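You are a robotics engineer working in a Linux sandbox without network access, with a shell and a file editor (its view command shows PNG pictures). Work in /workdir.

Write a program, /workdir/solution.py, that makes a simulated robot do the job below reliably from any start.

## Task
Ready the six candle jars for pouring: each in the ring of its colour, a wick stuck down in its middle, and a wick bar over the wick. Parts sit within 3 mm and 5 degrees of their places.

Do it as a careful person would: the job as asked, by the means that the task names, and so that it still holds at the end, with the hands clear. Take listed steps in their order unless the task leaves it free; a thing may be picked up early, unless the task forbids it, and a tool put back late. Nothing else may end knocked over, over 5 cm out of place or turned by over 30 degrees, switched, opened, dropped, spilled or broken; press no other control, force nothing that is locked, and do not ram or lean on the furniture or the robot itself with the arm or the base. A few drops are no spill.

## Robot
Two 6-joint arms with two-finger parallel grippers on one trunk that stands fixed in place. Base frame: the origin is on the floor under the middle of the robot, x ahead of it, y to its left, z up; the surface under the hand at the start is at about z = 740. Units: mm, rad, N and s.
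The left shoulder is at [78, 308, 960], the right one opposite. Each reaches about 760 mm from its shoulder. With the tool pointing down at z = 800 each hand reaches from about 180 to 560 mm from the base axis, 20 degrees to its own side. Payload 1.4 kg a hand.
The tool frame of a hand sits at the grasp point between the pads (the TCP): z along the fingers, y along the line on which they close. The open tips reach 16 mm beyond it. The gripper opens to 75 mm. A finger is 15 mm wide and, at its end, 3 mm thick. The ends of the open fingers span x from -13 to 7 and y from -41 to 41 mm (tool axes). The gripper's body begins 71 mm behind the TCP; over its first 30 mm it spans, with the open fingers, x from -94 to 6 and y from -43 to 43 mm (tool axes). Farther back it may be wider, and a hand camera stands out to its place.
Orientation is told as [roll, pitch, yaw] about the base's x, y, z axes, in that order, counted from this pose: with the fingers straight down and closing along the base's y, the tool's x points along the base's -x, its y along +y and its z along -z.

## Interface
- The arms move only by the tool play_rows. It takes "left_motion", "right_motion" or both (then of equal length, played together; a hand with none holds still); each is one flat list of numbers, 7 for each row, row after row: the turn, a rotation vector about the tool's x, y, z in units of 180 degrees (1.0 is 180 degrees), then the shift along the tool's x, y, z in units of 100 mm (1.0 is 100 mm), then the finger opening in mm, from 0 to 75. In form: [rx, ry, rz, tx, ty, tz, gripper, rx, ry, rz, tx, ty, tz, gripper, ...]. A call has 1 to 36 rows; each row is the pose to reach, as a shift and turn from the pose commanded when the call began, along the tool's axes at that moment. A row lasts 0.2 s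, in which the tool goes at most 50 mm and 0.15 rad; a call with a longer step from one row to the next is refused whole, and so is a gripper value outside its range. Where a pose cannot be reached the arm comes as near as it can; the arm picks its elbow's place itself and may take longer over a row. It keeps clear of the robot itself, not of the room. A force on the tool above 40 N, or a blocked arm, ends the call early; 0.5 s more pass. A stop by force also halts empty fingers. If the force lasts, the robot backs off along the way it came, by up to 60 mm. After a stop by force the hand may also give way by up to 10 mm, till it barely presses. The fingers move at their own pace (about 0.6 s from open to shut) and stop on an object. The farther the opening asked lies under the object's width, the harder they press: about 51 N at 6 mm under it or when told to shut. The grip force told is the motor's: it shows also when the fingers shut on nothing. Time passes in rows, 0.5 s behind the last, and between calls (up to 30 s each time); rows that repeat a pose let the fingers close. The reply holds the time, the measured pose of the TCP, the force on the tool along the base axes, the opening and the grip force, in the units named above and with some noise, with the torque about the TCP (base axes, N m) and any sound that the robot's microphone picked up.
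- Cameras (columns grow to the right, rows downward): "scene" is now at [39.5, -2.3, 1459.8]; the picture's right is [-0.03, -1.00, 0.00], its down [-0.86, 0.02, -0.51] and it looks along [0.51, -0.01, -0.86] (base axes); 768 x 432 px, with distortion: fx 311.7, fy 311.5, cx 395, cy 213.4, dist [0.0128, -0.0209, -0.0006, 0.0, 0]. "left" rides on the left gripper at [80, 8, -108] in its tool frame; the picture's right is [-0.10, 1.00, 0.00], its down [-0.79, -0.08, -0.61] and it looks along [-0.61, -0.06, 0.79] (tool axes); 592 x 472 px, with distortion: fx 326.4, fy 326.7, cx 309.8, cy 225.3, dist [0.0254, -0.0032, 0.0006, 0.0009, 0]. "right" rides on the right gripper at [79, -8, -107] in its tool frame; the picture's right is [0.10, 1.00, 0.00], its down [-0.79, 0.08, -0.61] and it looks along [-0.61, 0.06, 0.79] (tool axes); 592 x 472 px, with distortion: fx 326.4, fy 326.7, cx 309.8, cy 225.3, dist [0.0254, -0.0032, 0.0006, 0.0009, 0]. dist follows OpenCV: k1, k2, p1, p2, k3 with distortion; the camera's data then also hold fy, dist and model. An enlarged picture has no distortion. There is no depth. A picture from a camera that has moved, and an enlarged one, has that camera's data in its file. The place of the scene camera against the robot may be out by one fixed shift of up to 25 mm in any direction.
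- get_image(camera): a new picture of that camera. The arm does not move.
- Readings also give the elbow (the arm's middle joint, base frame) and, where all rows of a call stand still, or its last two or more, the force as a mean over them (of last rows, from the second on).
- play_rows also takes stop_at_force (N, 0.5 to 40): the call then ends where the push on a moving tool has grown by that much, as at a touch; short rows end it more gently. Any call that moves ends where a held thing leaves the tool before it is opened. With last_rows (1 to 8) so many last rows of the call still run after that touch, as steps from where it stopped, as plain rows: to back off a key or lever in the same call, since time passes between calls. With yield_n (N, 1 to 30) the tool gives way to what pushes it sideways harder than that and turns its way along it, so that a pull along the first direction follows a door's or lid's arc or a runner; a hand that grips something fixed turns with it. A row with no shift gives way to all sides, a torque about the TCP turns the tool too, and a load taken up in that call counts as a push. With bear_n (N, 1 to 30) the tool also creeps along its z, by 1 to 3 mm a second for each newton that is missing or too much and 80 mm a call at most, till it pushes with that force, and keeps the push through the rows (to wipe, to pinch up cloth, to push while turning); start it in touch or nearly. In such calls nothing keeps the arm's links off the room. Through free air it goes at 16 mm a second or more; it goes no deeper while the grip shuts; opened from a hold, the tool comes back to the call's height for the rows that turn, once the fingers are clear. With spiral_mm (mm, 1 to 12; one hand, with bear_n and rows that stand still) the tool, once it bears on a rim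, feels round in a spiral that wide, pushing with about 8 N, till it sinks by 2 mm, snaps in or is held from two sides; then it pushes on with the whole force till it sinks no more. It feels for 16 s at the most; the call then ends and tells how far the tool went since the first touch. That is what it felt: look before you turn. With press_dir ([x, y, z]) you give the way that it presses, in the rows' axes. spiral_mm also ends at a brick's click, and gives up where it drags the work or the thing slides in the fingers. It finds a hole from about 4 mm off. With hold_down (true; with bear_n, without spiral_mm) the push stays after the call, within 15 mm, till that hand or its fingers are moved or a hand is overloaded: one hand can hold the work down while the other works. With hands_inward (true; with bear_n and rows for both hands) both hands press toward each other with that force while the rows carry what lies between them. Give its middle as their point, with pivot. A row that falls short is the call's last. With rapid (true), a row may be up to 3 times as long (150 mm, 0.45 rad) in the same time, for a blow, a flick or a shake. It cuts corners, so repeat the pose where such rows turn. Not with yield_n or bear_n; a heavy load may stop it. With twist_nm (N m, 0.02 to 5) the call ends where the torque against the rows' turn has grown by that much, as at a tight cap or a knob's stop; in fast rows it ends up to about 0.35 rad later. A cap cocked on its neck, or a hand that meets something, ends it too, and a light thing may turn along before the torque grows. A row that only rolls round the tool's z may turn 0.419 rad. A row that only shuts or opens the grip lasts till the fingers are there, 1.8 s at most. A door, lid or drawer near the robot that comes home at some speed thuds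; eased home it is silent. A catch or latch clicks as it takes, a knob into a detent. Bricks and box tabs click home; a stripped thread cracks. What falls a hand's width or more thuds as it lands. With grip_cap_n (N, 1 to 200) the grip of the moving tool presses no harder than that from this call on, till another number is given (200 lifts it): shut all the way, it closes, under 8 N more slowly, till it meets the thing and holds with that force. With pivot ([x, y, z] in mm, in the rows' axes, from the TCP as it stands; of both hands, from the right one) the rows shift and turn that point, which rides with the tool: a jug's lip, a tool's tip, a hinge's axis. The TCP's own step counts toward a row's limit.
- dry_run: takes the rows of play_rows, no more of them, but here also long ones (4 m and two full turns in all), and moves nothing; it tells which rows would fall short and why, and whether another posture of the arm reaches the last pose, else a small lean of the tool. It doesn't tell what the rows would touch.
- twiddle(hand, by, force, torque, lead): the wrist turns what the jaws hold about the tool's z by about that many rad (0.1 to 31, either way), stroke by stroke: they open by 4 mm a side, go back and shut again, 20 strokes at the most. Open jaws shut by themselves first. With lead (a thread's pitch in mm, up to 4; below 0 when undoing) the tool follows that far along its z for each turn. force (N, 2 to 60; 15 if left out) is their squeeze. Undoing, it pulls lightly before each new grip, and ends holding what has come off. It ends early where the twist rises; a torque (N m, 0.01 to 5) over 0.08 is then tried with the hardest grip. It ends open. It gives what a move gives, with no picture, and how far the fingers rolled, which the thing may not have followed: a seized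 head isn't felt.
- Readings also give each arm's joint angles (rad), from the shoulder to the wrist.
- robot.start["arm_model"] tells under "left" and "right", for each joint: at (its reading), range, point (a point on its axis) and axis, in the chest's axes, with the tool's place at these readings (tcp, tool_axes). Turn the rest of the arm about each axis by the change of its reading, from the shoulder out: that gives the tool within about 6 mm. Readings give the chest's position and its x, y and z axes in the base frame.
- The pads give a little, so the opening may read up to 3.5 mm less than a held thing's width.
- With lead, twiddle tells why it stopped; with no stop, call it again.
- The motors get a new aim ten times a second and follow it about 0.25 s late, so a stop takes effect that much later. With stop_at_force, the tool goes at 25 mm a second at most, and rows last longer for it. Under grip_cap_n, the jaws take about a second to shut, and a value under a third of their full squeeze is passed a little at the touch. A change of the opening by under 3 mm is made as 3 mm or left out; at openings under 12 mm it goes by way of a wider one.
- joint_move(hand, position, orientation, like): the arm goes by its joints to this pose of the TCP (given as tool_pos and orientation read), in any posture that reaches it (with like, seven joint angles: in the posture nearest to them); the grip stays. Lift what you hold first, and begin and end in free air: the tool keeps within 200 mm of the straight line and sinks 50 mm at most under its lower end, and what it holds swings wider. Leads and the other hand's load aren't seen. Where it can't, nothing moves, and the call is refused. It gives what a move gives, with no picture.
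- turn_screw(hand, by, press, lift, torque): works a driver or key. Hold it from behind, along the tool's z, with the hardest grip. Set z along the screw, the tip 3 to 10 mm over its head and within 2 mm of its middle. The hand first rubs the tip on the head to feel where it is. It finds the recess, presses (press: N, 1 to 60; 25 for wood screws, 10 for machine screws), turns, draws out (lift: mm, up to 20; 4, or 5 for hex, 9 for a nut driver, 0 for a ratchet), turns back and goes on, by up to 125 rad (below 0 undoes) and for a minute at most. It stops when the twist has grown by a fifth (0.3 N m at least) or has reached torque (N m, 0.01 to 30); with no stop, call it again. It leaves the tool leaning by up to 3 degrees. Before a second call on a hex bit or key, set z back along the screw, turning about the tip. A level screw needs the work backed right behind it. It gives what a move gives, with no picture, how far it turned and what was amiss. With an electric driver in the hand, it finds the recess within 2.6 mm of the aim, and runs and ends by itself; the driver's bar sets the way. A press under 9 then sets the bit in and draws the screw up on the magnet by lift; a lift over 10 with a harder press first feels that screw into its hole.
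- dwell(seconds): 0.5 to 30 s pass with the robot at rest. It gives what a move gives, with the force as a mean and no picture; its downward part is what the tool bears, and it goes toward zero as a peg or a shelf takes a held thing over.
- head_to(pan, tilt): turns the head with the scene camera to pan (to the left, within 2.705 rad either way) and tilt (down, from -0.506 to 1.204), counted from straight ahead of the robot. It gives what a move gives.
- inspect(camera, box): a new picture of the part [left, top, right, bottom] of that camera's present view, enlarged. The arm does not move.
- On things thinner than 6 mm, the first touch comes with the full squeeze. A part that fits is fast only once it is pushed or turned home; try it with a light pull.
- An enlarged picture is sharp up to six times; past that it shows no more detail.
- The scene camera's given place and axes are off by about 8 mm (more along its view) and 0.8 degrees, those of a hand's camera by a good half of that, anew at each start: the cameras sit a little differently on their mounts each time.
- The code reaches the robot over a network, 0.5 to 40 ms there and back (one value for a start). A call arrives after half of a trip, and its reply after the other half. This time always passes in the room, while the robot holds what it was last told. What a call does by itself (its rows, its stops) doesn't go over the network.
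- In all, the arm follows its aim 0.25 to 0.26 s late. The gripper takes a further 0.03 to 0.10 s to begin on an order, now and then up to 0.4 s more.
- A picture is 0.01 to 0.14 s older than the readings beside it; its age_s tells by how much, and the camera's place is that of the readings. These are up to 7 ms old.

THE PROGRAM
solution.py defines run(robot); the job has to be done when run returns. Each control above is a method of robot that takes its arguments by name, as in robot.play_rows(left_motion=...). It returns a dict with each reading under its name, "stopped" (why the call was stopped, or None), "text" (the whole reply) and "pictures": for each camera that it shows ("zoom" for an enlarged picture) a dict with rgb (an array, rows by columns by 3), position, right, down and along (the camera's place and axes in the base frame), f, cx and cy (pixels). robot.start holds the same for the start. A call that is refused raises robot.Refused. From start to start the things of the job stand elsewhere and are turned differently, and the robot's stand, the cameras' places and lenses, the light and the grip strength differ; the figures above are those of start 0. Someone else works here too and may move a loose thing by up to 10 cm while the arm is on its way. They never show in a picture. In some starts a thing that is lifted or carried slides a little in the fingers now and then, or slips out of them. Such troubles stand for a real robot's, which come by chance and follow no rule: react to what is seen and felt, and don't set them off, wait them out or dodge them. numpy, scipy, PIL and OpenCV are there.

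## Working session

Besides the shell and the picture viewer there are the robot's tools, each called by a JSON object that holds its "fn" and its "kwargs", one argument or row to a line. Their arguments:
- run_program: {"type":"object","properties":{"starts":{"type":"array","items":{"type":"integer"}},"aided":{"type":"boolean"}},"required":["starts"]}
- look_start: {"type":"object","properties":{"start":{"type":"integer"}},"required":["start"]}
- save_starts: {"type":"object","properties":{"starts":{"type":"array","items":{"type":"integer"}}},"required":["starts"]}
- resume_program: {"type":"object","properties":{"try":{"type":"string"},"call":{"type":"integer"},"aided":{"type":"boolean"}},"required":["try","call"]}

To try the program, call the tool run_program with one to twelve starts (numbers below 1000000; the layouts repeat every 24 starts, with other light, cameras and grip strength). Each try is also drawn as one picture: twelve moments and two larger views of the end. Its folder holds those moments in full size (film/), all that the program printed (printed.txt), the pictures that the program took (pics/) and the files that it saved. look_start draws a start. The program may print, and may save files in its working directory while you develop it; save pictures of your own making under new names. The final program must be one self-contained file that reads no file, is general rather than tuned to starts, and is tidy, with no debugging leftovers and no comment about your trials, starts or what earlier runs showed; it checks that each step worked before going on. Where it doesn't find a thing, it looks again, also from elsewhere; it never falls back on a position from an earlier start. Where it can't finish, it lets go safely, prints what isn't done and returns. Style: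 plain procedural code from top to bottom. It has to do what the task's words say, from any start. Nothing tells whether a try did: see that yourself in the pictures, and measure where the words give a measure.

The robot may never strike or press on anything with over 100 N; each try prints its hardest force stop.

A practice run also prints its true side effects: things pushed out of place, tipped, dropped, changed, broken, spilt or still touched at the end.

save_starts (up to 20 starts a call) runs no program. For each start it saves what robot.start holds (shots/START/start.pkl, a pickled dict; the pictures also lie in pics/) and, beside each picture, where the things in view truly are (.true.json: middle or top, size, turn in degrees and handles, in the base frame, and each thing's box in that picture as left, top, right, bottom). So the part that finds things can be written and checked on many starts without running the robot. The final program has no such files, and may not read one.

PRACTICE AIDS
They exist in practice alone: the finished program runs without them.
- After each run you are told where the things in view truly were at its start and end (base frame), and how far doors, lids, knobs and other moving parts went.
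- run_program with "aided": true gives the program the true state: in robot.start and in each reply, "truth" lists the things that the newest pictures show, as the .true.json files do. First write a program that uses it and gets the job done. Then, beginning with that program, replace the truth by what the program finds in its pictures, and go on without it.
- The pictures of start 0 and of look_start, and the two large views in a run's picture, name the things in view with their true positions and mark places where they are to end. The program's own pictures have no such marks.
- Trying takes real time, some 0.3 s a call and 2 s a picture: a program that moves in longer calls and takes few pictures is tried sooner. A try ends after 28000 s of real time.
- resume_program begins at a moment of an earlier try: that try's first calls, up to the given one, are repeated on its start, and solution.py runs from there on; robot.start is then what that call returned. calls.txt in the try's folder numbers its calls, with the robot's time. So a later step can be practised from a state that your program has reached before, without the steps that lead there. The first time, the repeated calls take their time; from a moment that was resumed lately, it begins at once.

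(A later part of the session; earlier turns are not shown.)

```bash
cd /workdir && cat > m062.py <<'E'
import glob, json, numpy as np
from PIL import Image, ImageDraw
for k,group in enumerate((range(163,169),range(169,175))):
    M=Image.new('RGB',(1536,1305))
    for i,s in enumerate(group):
        d='runs/062_start%d'%s
        p=sorted(glob.glob(d+'/pics/*zoom.png'), key=lambda p:int(p.split('/')[-1].split('_')[0]))[-3]
        im=Image.open(p).convert('RGB'); ImageDraw.Draw(im).text((5,5),str(s),fill=(255,255,0))
        M.paste(im,((i%2)*768,(i//2)*435))
    M.save('end062_%d.png'%k)
E
python3 m062.py; sed -n 305,372p src/e_scene.py; grep -n "MISFIT_ACCEPTED =\|SHIFT_ALLOWED" src/*.py
```

```text
        hidden |= jar_wall(view, shifted(T, -JAR_FLOOR * EZ))
    shift, turn = leeways[kind]
    sight = rz(heading((T - view.camera)[:3, 3]))
    seen = fit(view, shape, T, leeway(shift, np.array(turn) * DEG, sight), hidden)
    note("seat", view, shape, T, seen.pose, seen.support, seen.count, ring)  # DEV
    if seen.support < (LEAST_SUPPORT if leeways is STRAY_LEEWAY else SEATED_SUPPORT)[kind]:
        return None
    if kind == "jar" and leeways is SEAT_LEEWAY and lean(seen.pose) < CAUGHT:
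        return see_seated(scene, view, kind, ring, upright(seen.pose), STEADY_LEEWAY)
    if kind == "wick" and leeways is STRAY_LEEWAY:
        return by_tip(view, seen.pose, hidden)
    if kind == "bar" and leeways is SEAT_LEEWAY:
        return perched_bar(view, shifted(upright(seen.pose), (T - seen.pose)[2, 3] * EZ), hidden, seen.pose)
    return seen.pose


def see_goal(scene, view, kind, ring):
    """The seat for a part as this view shows it, which takes out the camera's error; None if it is not seen."""
    T = seat(scene, kind, ring)
    if kind == "jar":
        hidden = covering(view, [thing for thing in scene.things if thing.ring is not None])
        seen = fit(view, "board", scene.board, swivel(view, scene.board, 0.8, 0.2 * DEG), hidden)
        note("board", view, "board", scene.board, seen.pose, seen.support, seen.count)  # DEV
        return pose((seen.pose @ inv(scene.board) @ T)[:3, 3], T[:3, :3]) if seen.support > 0.6 else T
    jar = seat(scene, "jar", ring)
    seen = see_seated(scene, view, "jar", ring, seated(scene, "jar", ring).pose, STEADY_LEEWAY)
    if seen is None:
        return None
    return shifted(T, apply(seen, JAR_HEIGHT * EZ) - apply(jar, JAR_HEIGHT * EZ) - goal_shift(scene, kind, ring))


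def goal_shift(scene, kind, ring):
    """Wick and bar go halfway between the middle of the ring and that of the jar, which has a little play in it."""
    if kind == "jar":
        return np.zeros(3)
    return (seated(scene, "jar", ring).pose - seat(scene, "jar", ring))[:3, 3] * [0.5, 0.5, 0]


def measure(scene, view, kind, ring, leeways=SEAT_LEEWAY):
    """A seated part's pose in this view and in the world, and its misfit as a share of what the job allows."""
    goal = see_goal(scene, view, kind, ring)
    if goal is None:
        return None
    error = (goal - seat(scene, kind, ring))[:3, 3] - goal_shift(scene, kind, ring)
    known = kind == "wick" and leeways is SEAT_LEEWAY
    expected = shifted(seated(scene, kind, ring).pose, error) if known else goal
    seen = see_seated(scene, view, kind, ring, expected, leeways)
    if seen is None:
        return None
    shift = (seen - goal)[:3, 3]
    turn = wrap(heading(seen[:3, 0]) - heading(goal[:3, 0]), np.pi) if kind == "bar" else 0.0
    note("measure", view, kind, ring, None, shift + goal_shift(scene, kind, ring), turn / DEG, lean(seen) / DEG)  # DEV
    misfit = max(np.linalg.norm(shift * [1, 1, 0.6]) / SHIFT_ALLOWED, np.hypot(lean(seen), turn) / TURN_ALLOWED)
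    return SimpleNamespace(shown=seen, pose=shifted(seen, -error), goal=goal, misfit=misfit)


def review_seats(scene, view):
    """Puts in doubt those seated parts that the view does not show well in their places."""
    for ring in range(len(RINGS)):
        for thing in stack(scene, ring):
            seen = measure(scene, view, thing.kind, ring)
            if thing.good and thing.looks < MOST_LOOKS and (seen is None or seen.misfit > 0.8):
                thing.good = None


def in_view(view, kind, T):
    pixels = project(view, apply(T, np.vstack(PIECES[kind])))
    return bool(np.all(pixels > 3) and np.all(pixels < np.array(view.masked.shape[::-1]) - 3))
src/e_scene.py:11:SHIFT_ALLOWED, TURN_ALLOWED = 3.0, 5 * DEG
src/e_scene.py:357:    misfit = max(np.linalg.norm(shift * [1, 1, 0.6]) / SHIFT_ALLOWED, np.hypot(lean(seen), turn) / TURN_ALLOWED)
src/g_hands.py:7:MISFIT_ACCEPTED = {"jar": 0.9, "wick": 0.65, "bar": 0.65}
```

View /workdir/end062_0.png

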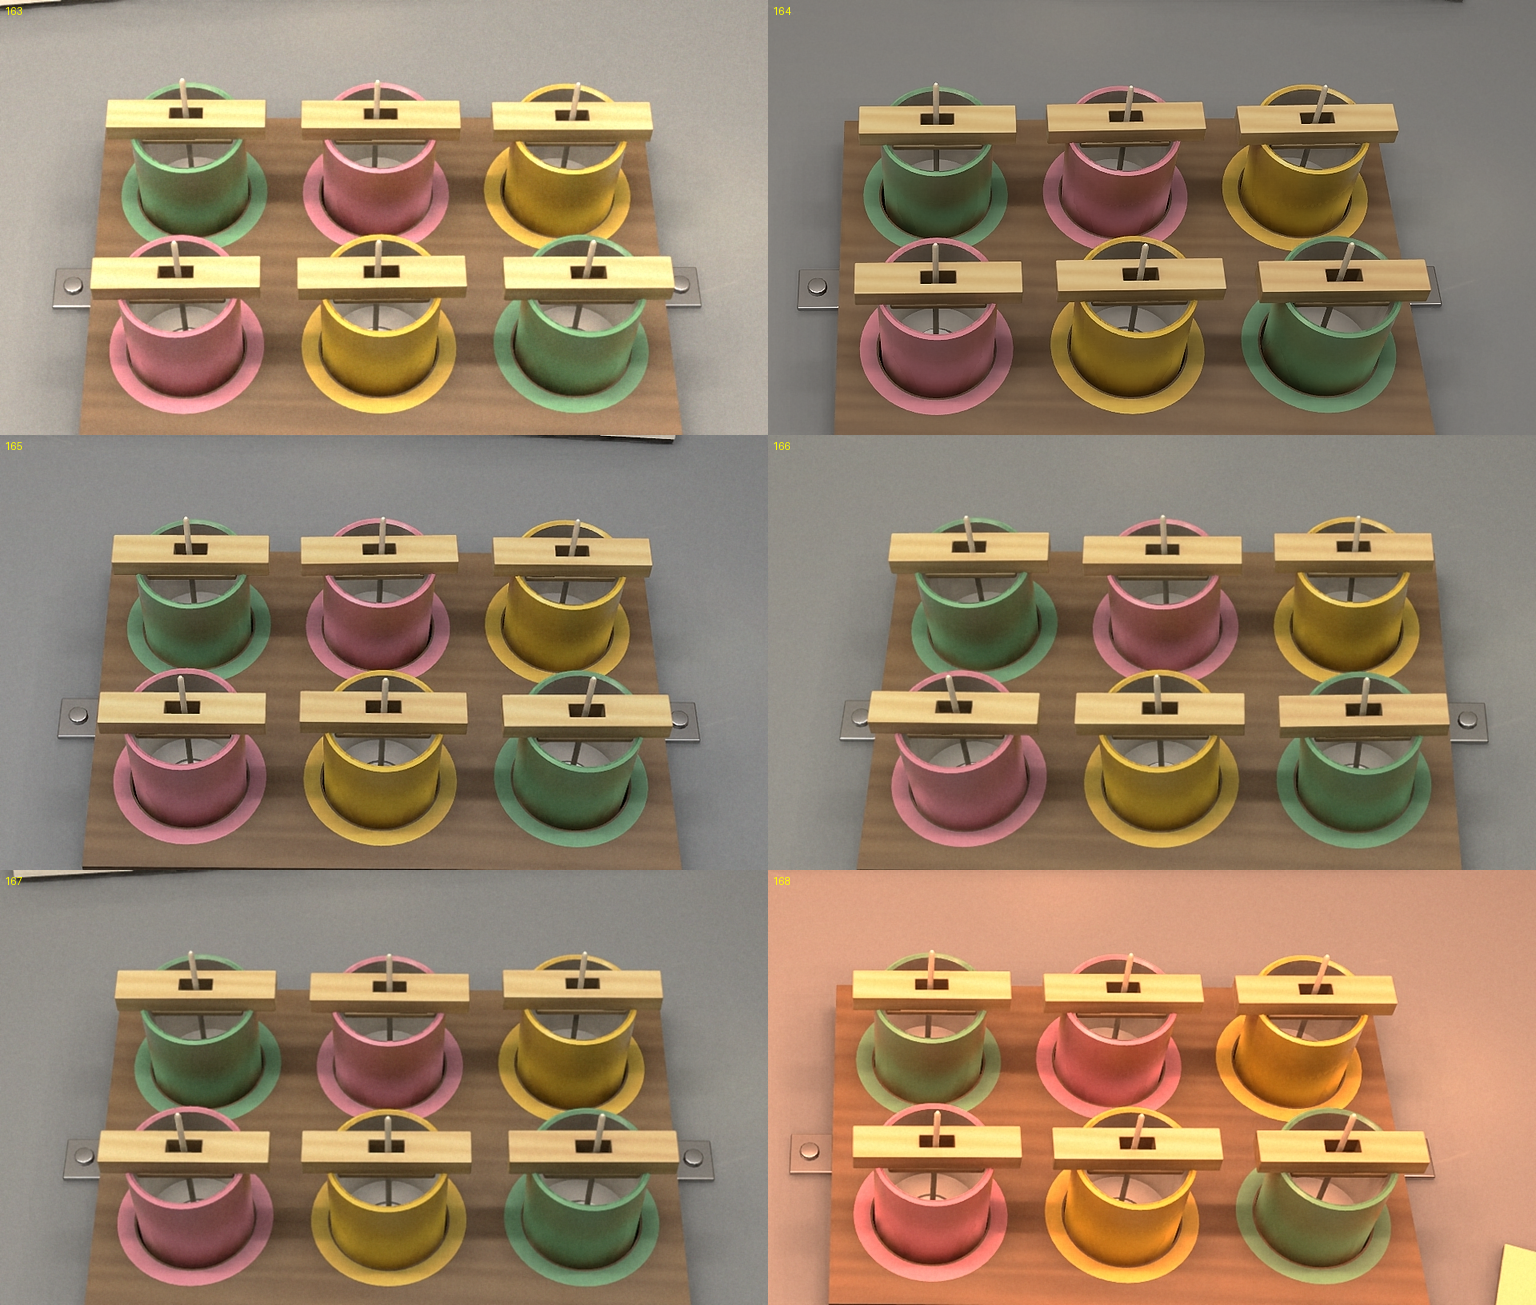

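View /workdir/end062_1.png

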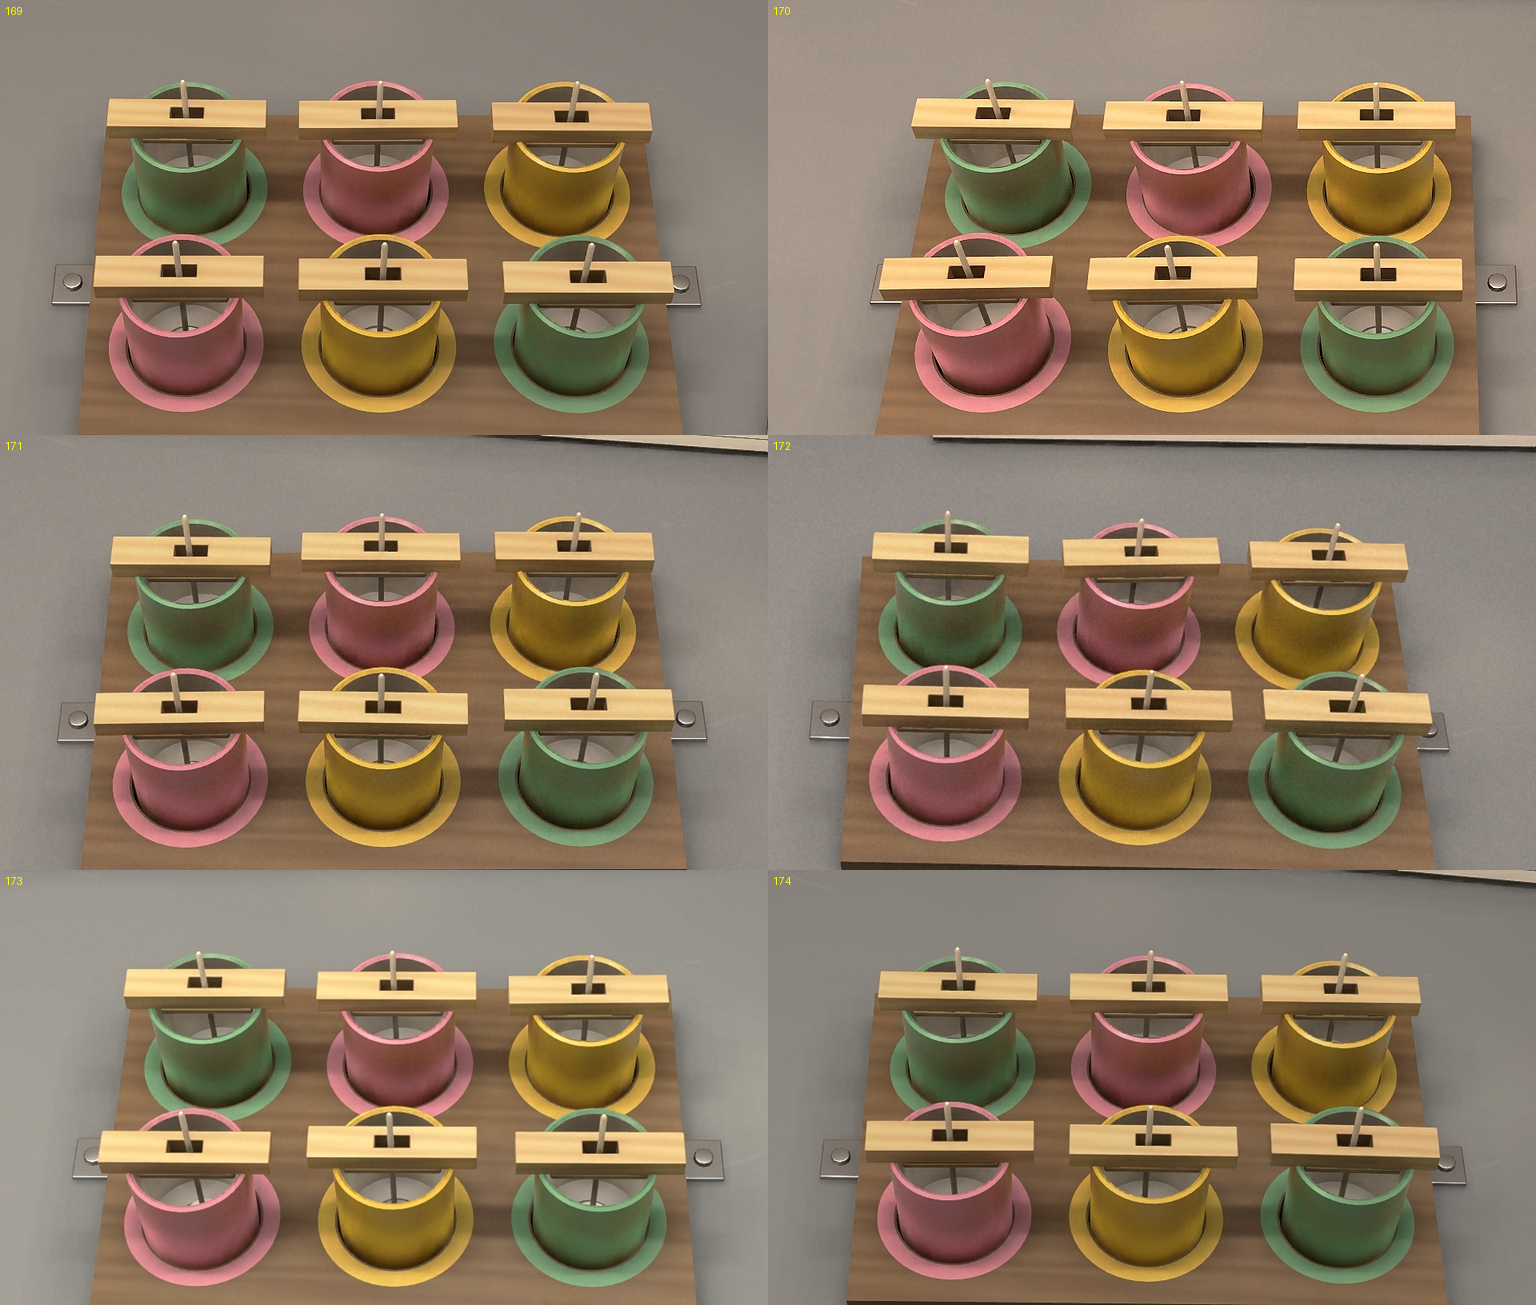

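```bash
cd /workdir && cat > m062b.py <<'E'
import numpy as np
E={163:"j566,-11 w474,82 b475,83,91 j475,-10 w474,-102 b567,82,90 j567,82 w564,-103 b474,-103,90 j474,-103 w568,82 b475,-10,91 j474,82 w475,-8 b565,-103,90 j565,-103",
164:"j474,-19 w475,-18 b565,-19,90 j475,-110 w565,-110 b474,-19,90 j474,-203 w474,-201 b565,-202,91 j566,-19 w564,-202 b566,-110,91 j566,-110 w567,-19 b475,-111,91 j566,-202",
165:"j566,-9 w565,83 b473,-102,90 j566,-102 w474,-102 b566,-102,90 j474,-101 w473,-10 b474,81,90 j565,82 w474,81 b566,82,90 j474,82 w565,-102 b567,-9,91 j474,-10",
166:"j473,132 w565,131 b474,131,89 j474,40 w473,-52 b567,132,91 j566,132 w474,40 b474,39,90 j473,-53 w474,131 b568,-52,90 j565,40 w566,-52 b565,40,90 j567,-52",
167:"j475,81 w566,82 b474,81,90 j567,-102 w472,-10 b567,82,90 j566,82 w474,-104 b568,-103,90 j474,-101 w565,-10 b566,-10,90 j566,-10 w567,-101 b474,-9,90 j473,-10",
168:"j565,-110 w565,-111 b566,-18,90 j566,-202 w474,-19 b564,-110,90 j474,-202 w474,-201 b475,-110,90 j566,-18 w566,-17 b564,-202,90 j475,-18 w565,-202 b475,-19,90 j473,-110",
169:"j474,82 w565,82 b472,-102,90 j474,-10 w473,-10 b566,82,89 j566,83 w473,-101 b566,-9,91 j474,-102 w565,-10 b474,-10,90 j567,-9 w565,-102 b475,81,90 j566,-102",
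170:"j475,182 w475,181 b565,91,90 j474,90 w566,89 b474,-3,90 j566,182 w473,89 b566,-2,90 j474,-3 w567,180 b475,89,91 j565,91 w565,-2 b566,182,89 j566,-2",
171:"j567,-10 w565,82 b474,-10,89 j566,-102 w474,-9 b567,-9,90 j565,82 w474,-103 b475,-102,90 j475,-103 w566,-10 b565,81,89 j474,81 w566,-102 b474,81,91 j475,-10",
172:"j524,31 w617,33 b525,-152,90 j524,-61 w524,31 b616,-152,90 j617,31 w615,-59 b617,31,89 j525,-152 w524,-154 b524,31,90 j617,-60 w524,-60 b617,-61,92 j615,-152",
173:"j473,132 w567,41 b567,40,90 j566,-51 w475,131 b565,-52,91 j567,132 w475,40 b477,40,90 j474,-53 w566,131 b474,132,90 j567,40 w565,-52 b568,131,90 j475,39",
174:"j524,31 w616,30 b616,-60,90 j523,-60 w523,-59 b615,31,89 j524,-153 w615,-152 b523,-61,90 j615,32 w616,-60 b525,31,91 j617,-61 w524,31 b616,-153,90 j615,-153"}
C={163:(520,-10),164:(520,-110.3),165:(520,-10),166:(520,40),167:(520,-10),168:(520,-110.3),169:(520,-10),170:(520,90),171:(520,-10),172:(570,-60.3),173:(520,40),174:(570,-60.3)}
for s,t in E.items():
    P=[(p[0],np.array([float(v) for v in p[1:].split(',')])) for p in t.split()]
    R=np.array([[x,y] for x in(46,-46) for y in(92,0,-92)])+C[s]; J=np.array([p[:2] for k,p in P if k=='j'])
    d=lambda p,A:np.linalg.norm(A-p[:2],axis=1).min()
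    print(s,{k:round(max(d(p,R) for kk,p in P if kk==k),1) for k in'jwb'},'to jar',{k:round(max(d(p,J) for kk,p in P if kk==k),1) for k in'wb'},'turn',max(abs(p[2]-90) for k,p in P if k=='b'))
E
python3 m062b.py; grep -n "^def make_view\|^def view_of\|^def look\|^def zoom\|^def fit\|^def find_board\|^def seat\b\|^def seat(" -A14 src/*.py | cut -c1-170 | head -130
```

```text
163 {'j': np.float64(1.4), 'w': np.float64(2.2), 'b': np.float64(1.4)} to jar {'w': np.float64(2.0), 'b': np.float64(1.4)} turn 1.0
164 {'j': np.float64(1.0), 'w': np.float64(2.0), 'b': np.float64(1.2)} to jar {'w': np.float64(2.0), 'b': np.float64(1.0)} turn 1.0
165 {'j': np.float64(1.0), 'w': np.float64(1.4), 'b': np.float64(1.4)} to jar {'w': np.float64(1.0), 'b': np.float64(1.4)} turn 1.0
166 {'j': np.float64(1.4), 'w': np.float64(1.4), 'b': np.float64(2.0)} to jar {'w': np.float64(1.4), 'b': np.float64(1.4)} turn 1.0
167 {'j': np.float64(1.4), 'w': np.float64(2.0), 'b': np.float64(2.2)} to jar {'w': np.float64(3.0), 'b': np.float64(1.4)} turn 0.0
168 {'j': np.float64(1.0), 'w': np.float64(1.3), 'b': np.float64(2.0)} to jar {'w': np.float64(1.4), 'b': np.float64(2.0)} turn 0.0
169 {'j': np.float64(1.4), 'w': np.float64(1.4), 'b': np.float64(2.0)} to jar {'w': np.float64(2.2), 'b': np.float64(2.0)} turn 1.0
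170 {'j': np.float64(1.4), 'w': np.float64(2.2), 'b': np.float64(1.4)} to jar {'w': np.float64(2.2), 'b': np.float64(1.4)} turn 1.0
171 {'j': np.float64(1.4), 'w': np.float64(1.0), 'b': np.float64(1.4)} to jar {'w': np.float64(1.4), 'b': np.float64(1.0)} turn 1.0
172 {'j': np.float64(1.2), 'w': np.float64(1.7), 'b': np.float64(1.2)} to jar {'w': np.float64(2.2), 'b': np.float64(1.0)} turn 2.0
173 {'j': np.float64(1.4), 'w': np.float64(1.4), 'b': np.float64(3.0)} to jar {'w': np.float64(2.2), 'b': np.float64(2.2)} turn 1.0
174 {'j': np.float64(1.2), 'w': np.float64(1.7), 'b': np.float64(1.2)} to jar {'w': np.float64(2.2), 'b': np.float64(1.4)} turn 1.0
src/c_vision.py:3:def make_view(picture):
src/c_vision.py-4-    """A picture with its camera, and its edges as double-angle vectors of at most unit length."""
src/c_vision.py-5-    axes = Rotation.from_matrix(np.array([picture[k] for k in ("right", "down", "along")], float).T).as_matrix()
src/c_vision.py-6-    rgb = cv2.GaussianBlur(np.asarray(picture["rgb"], np.float32), (0, 0), 0.7)
src/c_vision.py-7-    gx, gy = (cv2.Scharr(rgb, -1, dx, 1 - dx) / 32 for dx in (1, 0))
src/c_vision.py-8-    edges = np.dstack([(gx * gx - gy * gy).sum(2), 2 * (gx * gy).sum(2)])
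src/c_vision.py-9-    power = np.hypot(edges[..., 0], edges[..., 1])
src/c_vision.py-10-    noise = 6 * np.median(power) + 4
src/c_vision.py-11-    edges /= (cv2.dilate(power, np.ones((3, 3))) + noise)[..., None]
src/c_vision.py-12-    return SimpleNamespace(
src/c_vision.py-13-        given=pose(picture["position"], axes), camera=pose(picture["position"], axes), rgb=rgb, edges=edges,
src/c_vision.py-14-        noise=np.sqrt(noise), masked=np.zeros(power.shape, np.uint8), dist=picture.get("dist"),
src/c_vision.py-15-        focal=np.array([picture["f"], picture.get("fy") or picture["f"]]),
src/c_vision.py-16-        middle=np.array([picture["cx"], picture["cy"]]))
src/c_vision.py-17-
--
src/c_vision.py:118:def fit(view, kind, T, spread, hidden=None):
src/c_vision.py-119-    """Fits a shape to the picture's edges, near T.
src/c_vision.py-120-
src/c_vision.py-121-    The columns of spread are the steps by which it may be off. The result has the pose, the number
src/c_vision.py-122-    of edge points in view, the share of them that lie on an edge, and the fit's information matrix.
src/c_vision.py-123-    """
src/c_vision.py-124-    hidden = view.masked if hidden is None else view.masked | hidden
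src/c_vision.py-125-    w = search(view, kind, T, spread, hidden)
src/c_vision.py-126-    near = np.clip(0.65 * view.focal[0] / np.linalg.norm((T - view.camera)[:3, 3]), 1.0, 1.6)
src/c_vision.py-127-    for reach in (3.0, 2.0, 1.5, 1.5, 1.5):
src/c_vision.py-128-        at = nudged(T, spread @ w)
src/c_vision.py-129-        local, tangents = visible_outline(view, kind, at, hidden)
src/c_vision.py-130-        if len(local) < 12:
src/c_vision.py-131-            return SimpleNamespace(pose=T, count=0, support=0.0, information=np.zeros((6, 6)))
src/c_vision.py-132-        points = apply(at, local)
--
src/d_arm.py:245:def look(arm):
src/d_arm.py-246-    """A view from the hand's camera, taken once the arm has settled, with the hand itself masked."""
src/d_arm.py-247-    take_readings(arm, arm.robot.dwell(seconds=0.5 if elbow_bend(arm.q) > 30 * DEG else 3.0))
src/d_arm.py-248-    reply = arm.robot.get_image(camera=arm.hand)
src/d_arm.py-249-    picture = reply["pictures"][arm.hand]
src/d_arm.py-250-    view = make_view(picture)
src/d_arm.py-251-    view.sighting = SimpleNamespace(q=arm.q, slack=arm.slack, mount=inv(forward(arm.hand, arm.q)) @ view.given)
src/d_arm.py-252-    view.camera, view.tool = camera_pose(arm, view.sighting, arm.calibration), tool_pose(arm)
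src/d_arm.py-253-    view.masked = cover(view, [apply(view.tool, piece) for piece in hand_pieces(arm.hand, arm.width)[:3]])
src/d_arm.py-254-    log_view(view, ("look", arm.hand, pack(picture), vars(view.sighting).copy(), view.camera, view.tool, arm.width, reply.get('truth')))  # DEV
src/d_arm.py-255-    return view
src/d_arm.py-256-
src/d_arm.py-257-
src/d_arm.py-258-def calibrate(arm, board):
src/d_arm.py-259-    """Fits the arm's calibration to all its sightings of the board, and gives each one's misfit."""
--
src/e_scene.py:22:def seat(scene, kind, ring):
src/e_scene.py-23-    """The pose in which a part is to end; a bar lies along the board's long side."""
src/e_scene.py-24-    return scene.board @ pose(RINGS[ring] + SEAT_HEIGHT[kind] * EZ, rz(np.pi / 2))
src/e_scene.py-25-
src/e_scene.py-26-
src/e_scene.py-27-def make_thing(kind, T, ring=None, merit=0.0):
src/e_scene.py-28-    """A part: the ring that it is at, whether it sits well there (None: in doubt), and the rings that it suits."""
src/e_scene.py-29-    return SimpleNamespace(kind=kind, pose=T, ring=ring, good=None, stuck=False, rings=range(len(RINGS)), looks=0,
src/e_scene.py-30-                           unseen=0, merit=merit)
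src/e_scene.py-31-
src/e_scene.py-32-
src/e_scene.py-33-def middle(thing):
src/e_scene.py-34-    return apply(thing.pose, [0, 0, HEIGHT[thing.kind] / 2])
src/e_scene.py-35-
src/e_scene.py-36-
--
src/e_scene.py:68:def zoom_on(scene, points):
src/e_scene.py-69-    """An enlarged view from the scene camera that takes in these points."""
src/e_scene.py-70-    full = np.array(scene.overview.masked.shape[::-1])
src/e_scene.py-71-    pixels = project(scene.overview, points)
src/e_scene.py-72-    size = full * np.clip(np.max(np.ptp(pixels, axis=0) / full), 1 / 6, 0.9)
src/e_scene.py-73-    low = np.clip((pixels.min(0) + pixels.max(0) - size) / 2, 0, full - size - 1)
src/e_scene.py-74-    box = [int(v) for v in (*low, *(low + size))]
src/e_scene.py-75-    return scene_view(scene, scene.robot.inspect(camera="scene", box=box)["pictures"]["zoom"])
src/e_scene.py-76-
src/e_scene.py-77-
src/e_scene.py-78-def tint(scene, colours):
src/e_scene.py-79-    """Colours without their brightness and the camera's cast: red against green, and yellow against blue."""
src/e_scene.py-80-    r, g, b = np.moveaxis(np.log(colours + 4) - np.log(scene.grey), -1, 0)
src/e_scene.py-81-    return np.stack([(r - g) / 1.4, (r + g - 2 * b) / 2.4], -1)
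src/e_scene.py-82-
--
src/e_scene.py:92:def find_board(scene):
src/e_scene.py-93-    """Finds the board, which fixes the world, and the scene camera's true place against it."""
src/e_scene.py-94-    for pan in (0.0, 0.25, -0.25):
src/e_scene.py-95-        scene.robot.head_to(pan=pan, tilt=0.98)
src/e_scene.py-96-        scene.camera_error = pose()
src/e_scene.py-97-        view = scene.overview = scene_view(scene, scene.robot.get_image(camera="scene")["pictures"]["scene"])
src/e_scene.py-98-        places, turns = grid((350, -400), (700, 400), 4.0, BOARD_TOP), [rz(yaw * DEG) for yaw in (-6, 0, 6)]
src/e_scene.py-99-        rough = best_matches(view, "board", places, turns, 1)[0]
src/e_scene.py-100-        rough = fit(view, "board", rough, leeway((4, 4, 10), (0, 0, 4 * DEG))).pose
src/e_scene.py-101-        scene.board = shifted(rough, (BOARD_TOP - rough[2, 3]) * EZ)
src/e_scene.py-102-        close = zoom_on(scene, apply(rough, block(BOARD_HALF + 10, 0, 0)))
src/e_scene.py-103-        seen = fit(close, "board", rough, swivel(close, rough, 5.0, 0.7 * DEG))
src/e_scene.py-104-        if seen.support > 0.7:
src/e_scene.py-105-            scene.camera_error = inv(close.given) @ scene.board @ inv(seen.pose) @ close.given
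src/e_scene.py-106-            view.camera, close.camera = view.given @ scene.camera_error, close.given @ scene.camera_error
--
src/e_scene.py:423:def zoom_on_table(scene, x, y, half):
src/e_scene.py-424-    return zoom_on(scene, block(half, TABLE, TABLE + JAR_HEIGHT) + [x, scene.board[1, 3] + y, 0])
src/e_scene.py-425-
src/e_scene.py-426-
src/e_scene.py-427-def survey(scene):
src/e_scene.py-428-    """Looks the table over with the scene camera: first where things last were, then everywhere."""
src/e_scene.py-429-    earlier = [thing for thing in scene.things if thing.ring is None and not misses_at(scene, thing.pose)]
src/e_scene.py-430-    scene.things = [thing for thing in scene.things if thing.ring is not None]
src/e_scene.py-431-    close = zoom_on(scene, apply(scene.board, block(BOARD_HALF, 0, 85)))
src/e_scene.py-432-    review_seats(scene, close)
src/e_scene.py-433-    views = [zoom_on_table(scene, 510, y, (300, 290)) for y in (250, -230)]
src/e_scene.py-434-    scene.cards = find_card(scene, views)
src/e_scene.py-435-    for kind in KINDS:
src/e_scene.py-436-        places = [thing.pose for thing in earlier if thing.kind == kind]
src/e_scene.py-437-        add_loose(scene, finds(scene, [(view, places) for view in views], kind))
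--
src/h_job.py:62:def look_at_seat(scene, thing):
src/h_job.py-63-    """Checks a seated part that is in doubt with a hand's camera, each time from another side."""
src/h_job.py-64-    top = stack(scene, thing.ring)[-1]
src/h_job.py-65-    stance = cheapest(all_stances(scene, top.kind, top.pose, "place", top).values())
src/h_job.py-66-    note("DOUBT", None, thing.kind, thing.ring)  # DEV
src/h_job.py-67-    if stance is None:
src/h_job.py-68-        thing.good = False
src/h_job.py-69-        return
src/h_job.py-70-    scene.setbacks.append(stance.tool)
src/h_job.py-71-    check_seat(scene, hover_over(scene, stance), thing)
src/h_job.py-72-
src/h_job.py-73-
src/h_job.py-74-def hand_views(scene, arm):
src/h_job.py-75-    """Views of the table from a hand."""
src/h_job.py-76-    for yaw, reach in ((35, 250), (35, 430), (0, 430), (0, 250), (-40, 250), (-40, 430)):
```

```bash
cd /workdir && cmp solution.py runs/062_start174/solution.py && echo same; grep -n -i "start[ _][0-9]\|trial\|debug\|earlier run\|layout\|truth\|TODO\|DEV\|note(" solution.py | head; grep -n "print(" solution.py; grep -n "^import\|^from" solution.py; sed -n 1,30p solution.py
```

```text
same
530:    print("Setback: %s." % trouble)
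597:        print("The %s arm stays as it is: %s" % (arm.hand, refusal))
2257:            print("Not done: the %s of ring %d." % (kind, ring + 1))
2259:            print("Not done: the wick of ring %d may not be stuck down." % (ring + 1))
2268:        print("Nothing is done: %s." % trouble)
6:from collections import Counter
7:from functools import lru_cache
8:from itertools import combinations, product
9:from types import SimpleNamespace
11:import cv2
12:import numpy as np
13:from scipy.optimize import least_squares
14:from scipy.spatial import ConvexHull
15:from scipy.spatial.transform import Rotation
"""Ready six candle jars: jars into their rings, wicks into the jars, bars over the wicks.

Units are mm, rad and N. A pose is a 4 x 4 matrix. The world is the robot's base frame, tied to
the ring board: both arms and the scene camera are calibrated against its rings.
"""
from collections import Counter
from functools import lru_cache
from itertools import combinations, product
from types import SimpleNamespace

import cv2
import numpy as np
from scipy.optimize import least_squares
from scipy.spatial import ConvexHull
from scipy.spatial.transform import Rotation

# ---------------------------------------------------------------- geometry

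DEG = np.pi / 180
EZ = np.array([0.0, 0.0, 1.0])


def rx(a):
    c, s = np.cos(a), np.sin(a)
    return np.array([[1, 0, 0], [0, c, -s], [0, s, c]])


def ry(a):
    c, s = np.cos(a), np.sin(a)
    return np.array([[c, 0, s], [0, 1, 0], [-s, 0, c]])
```

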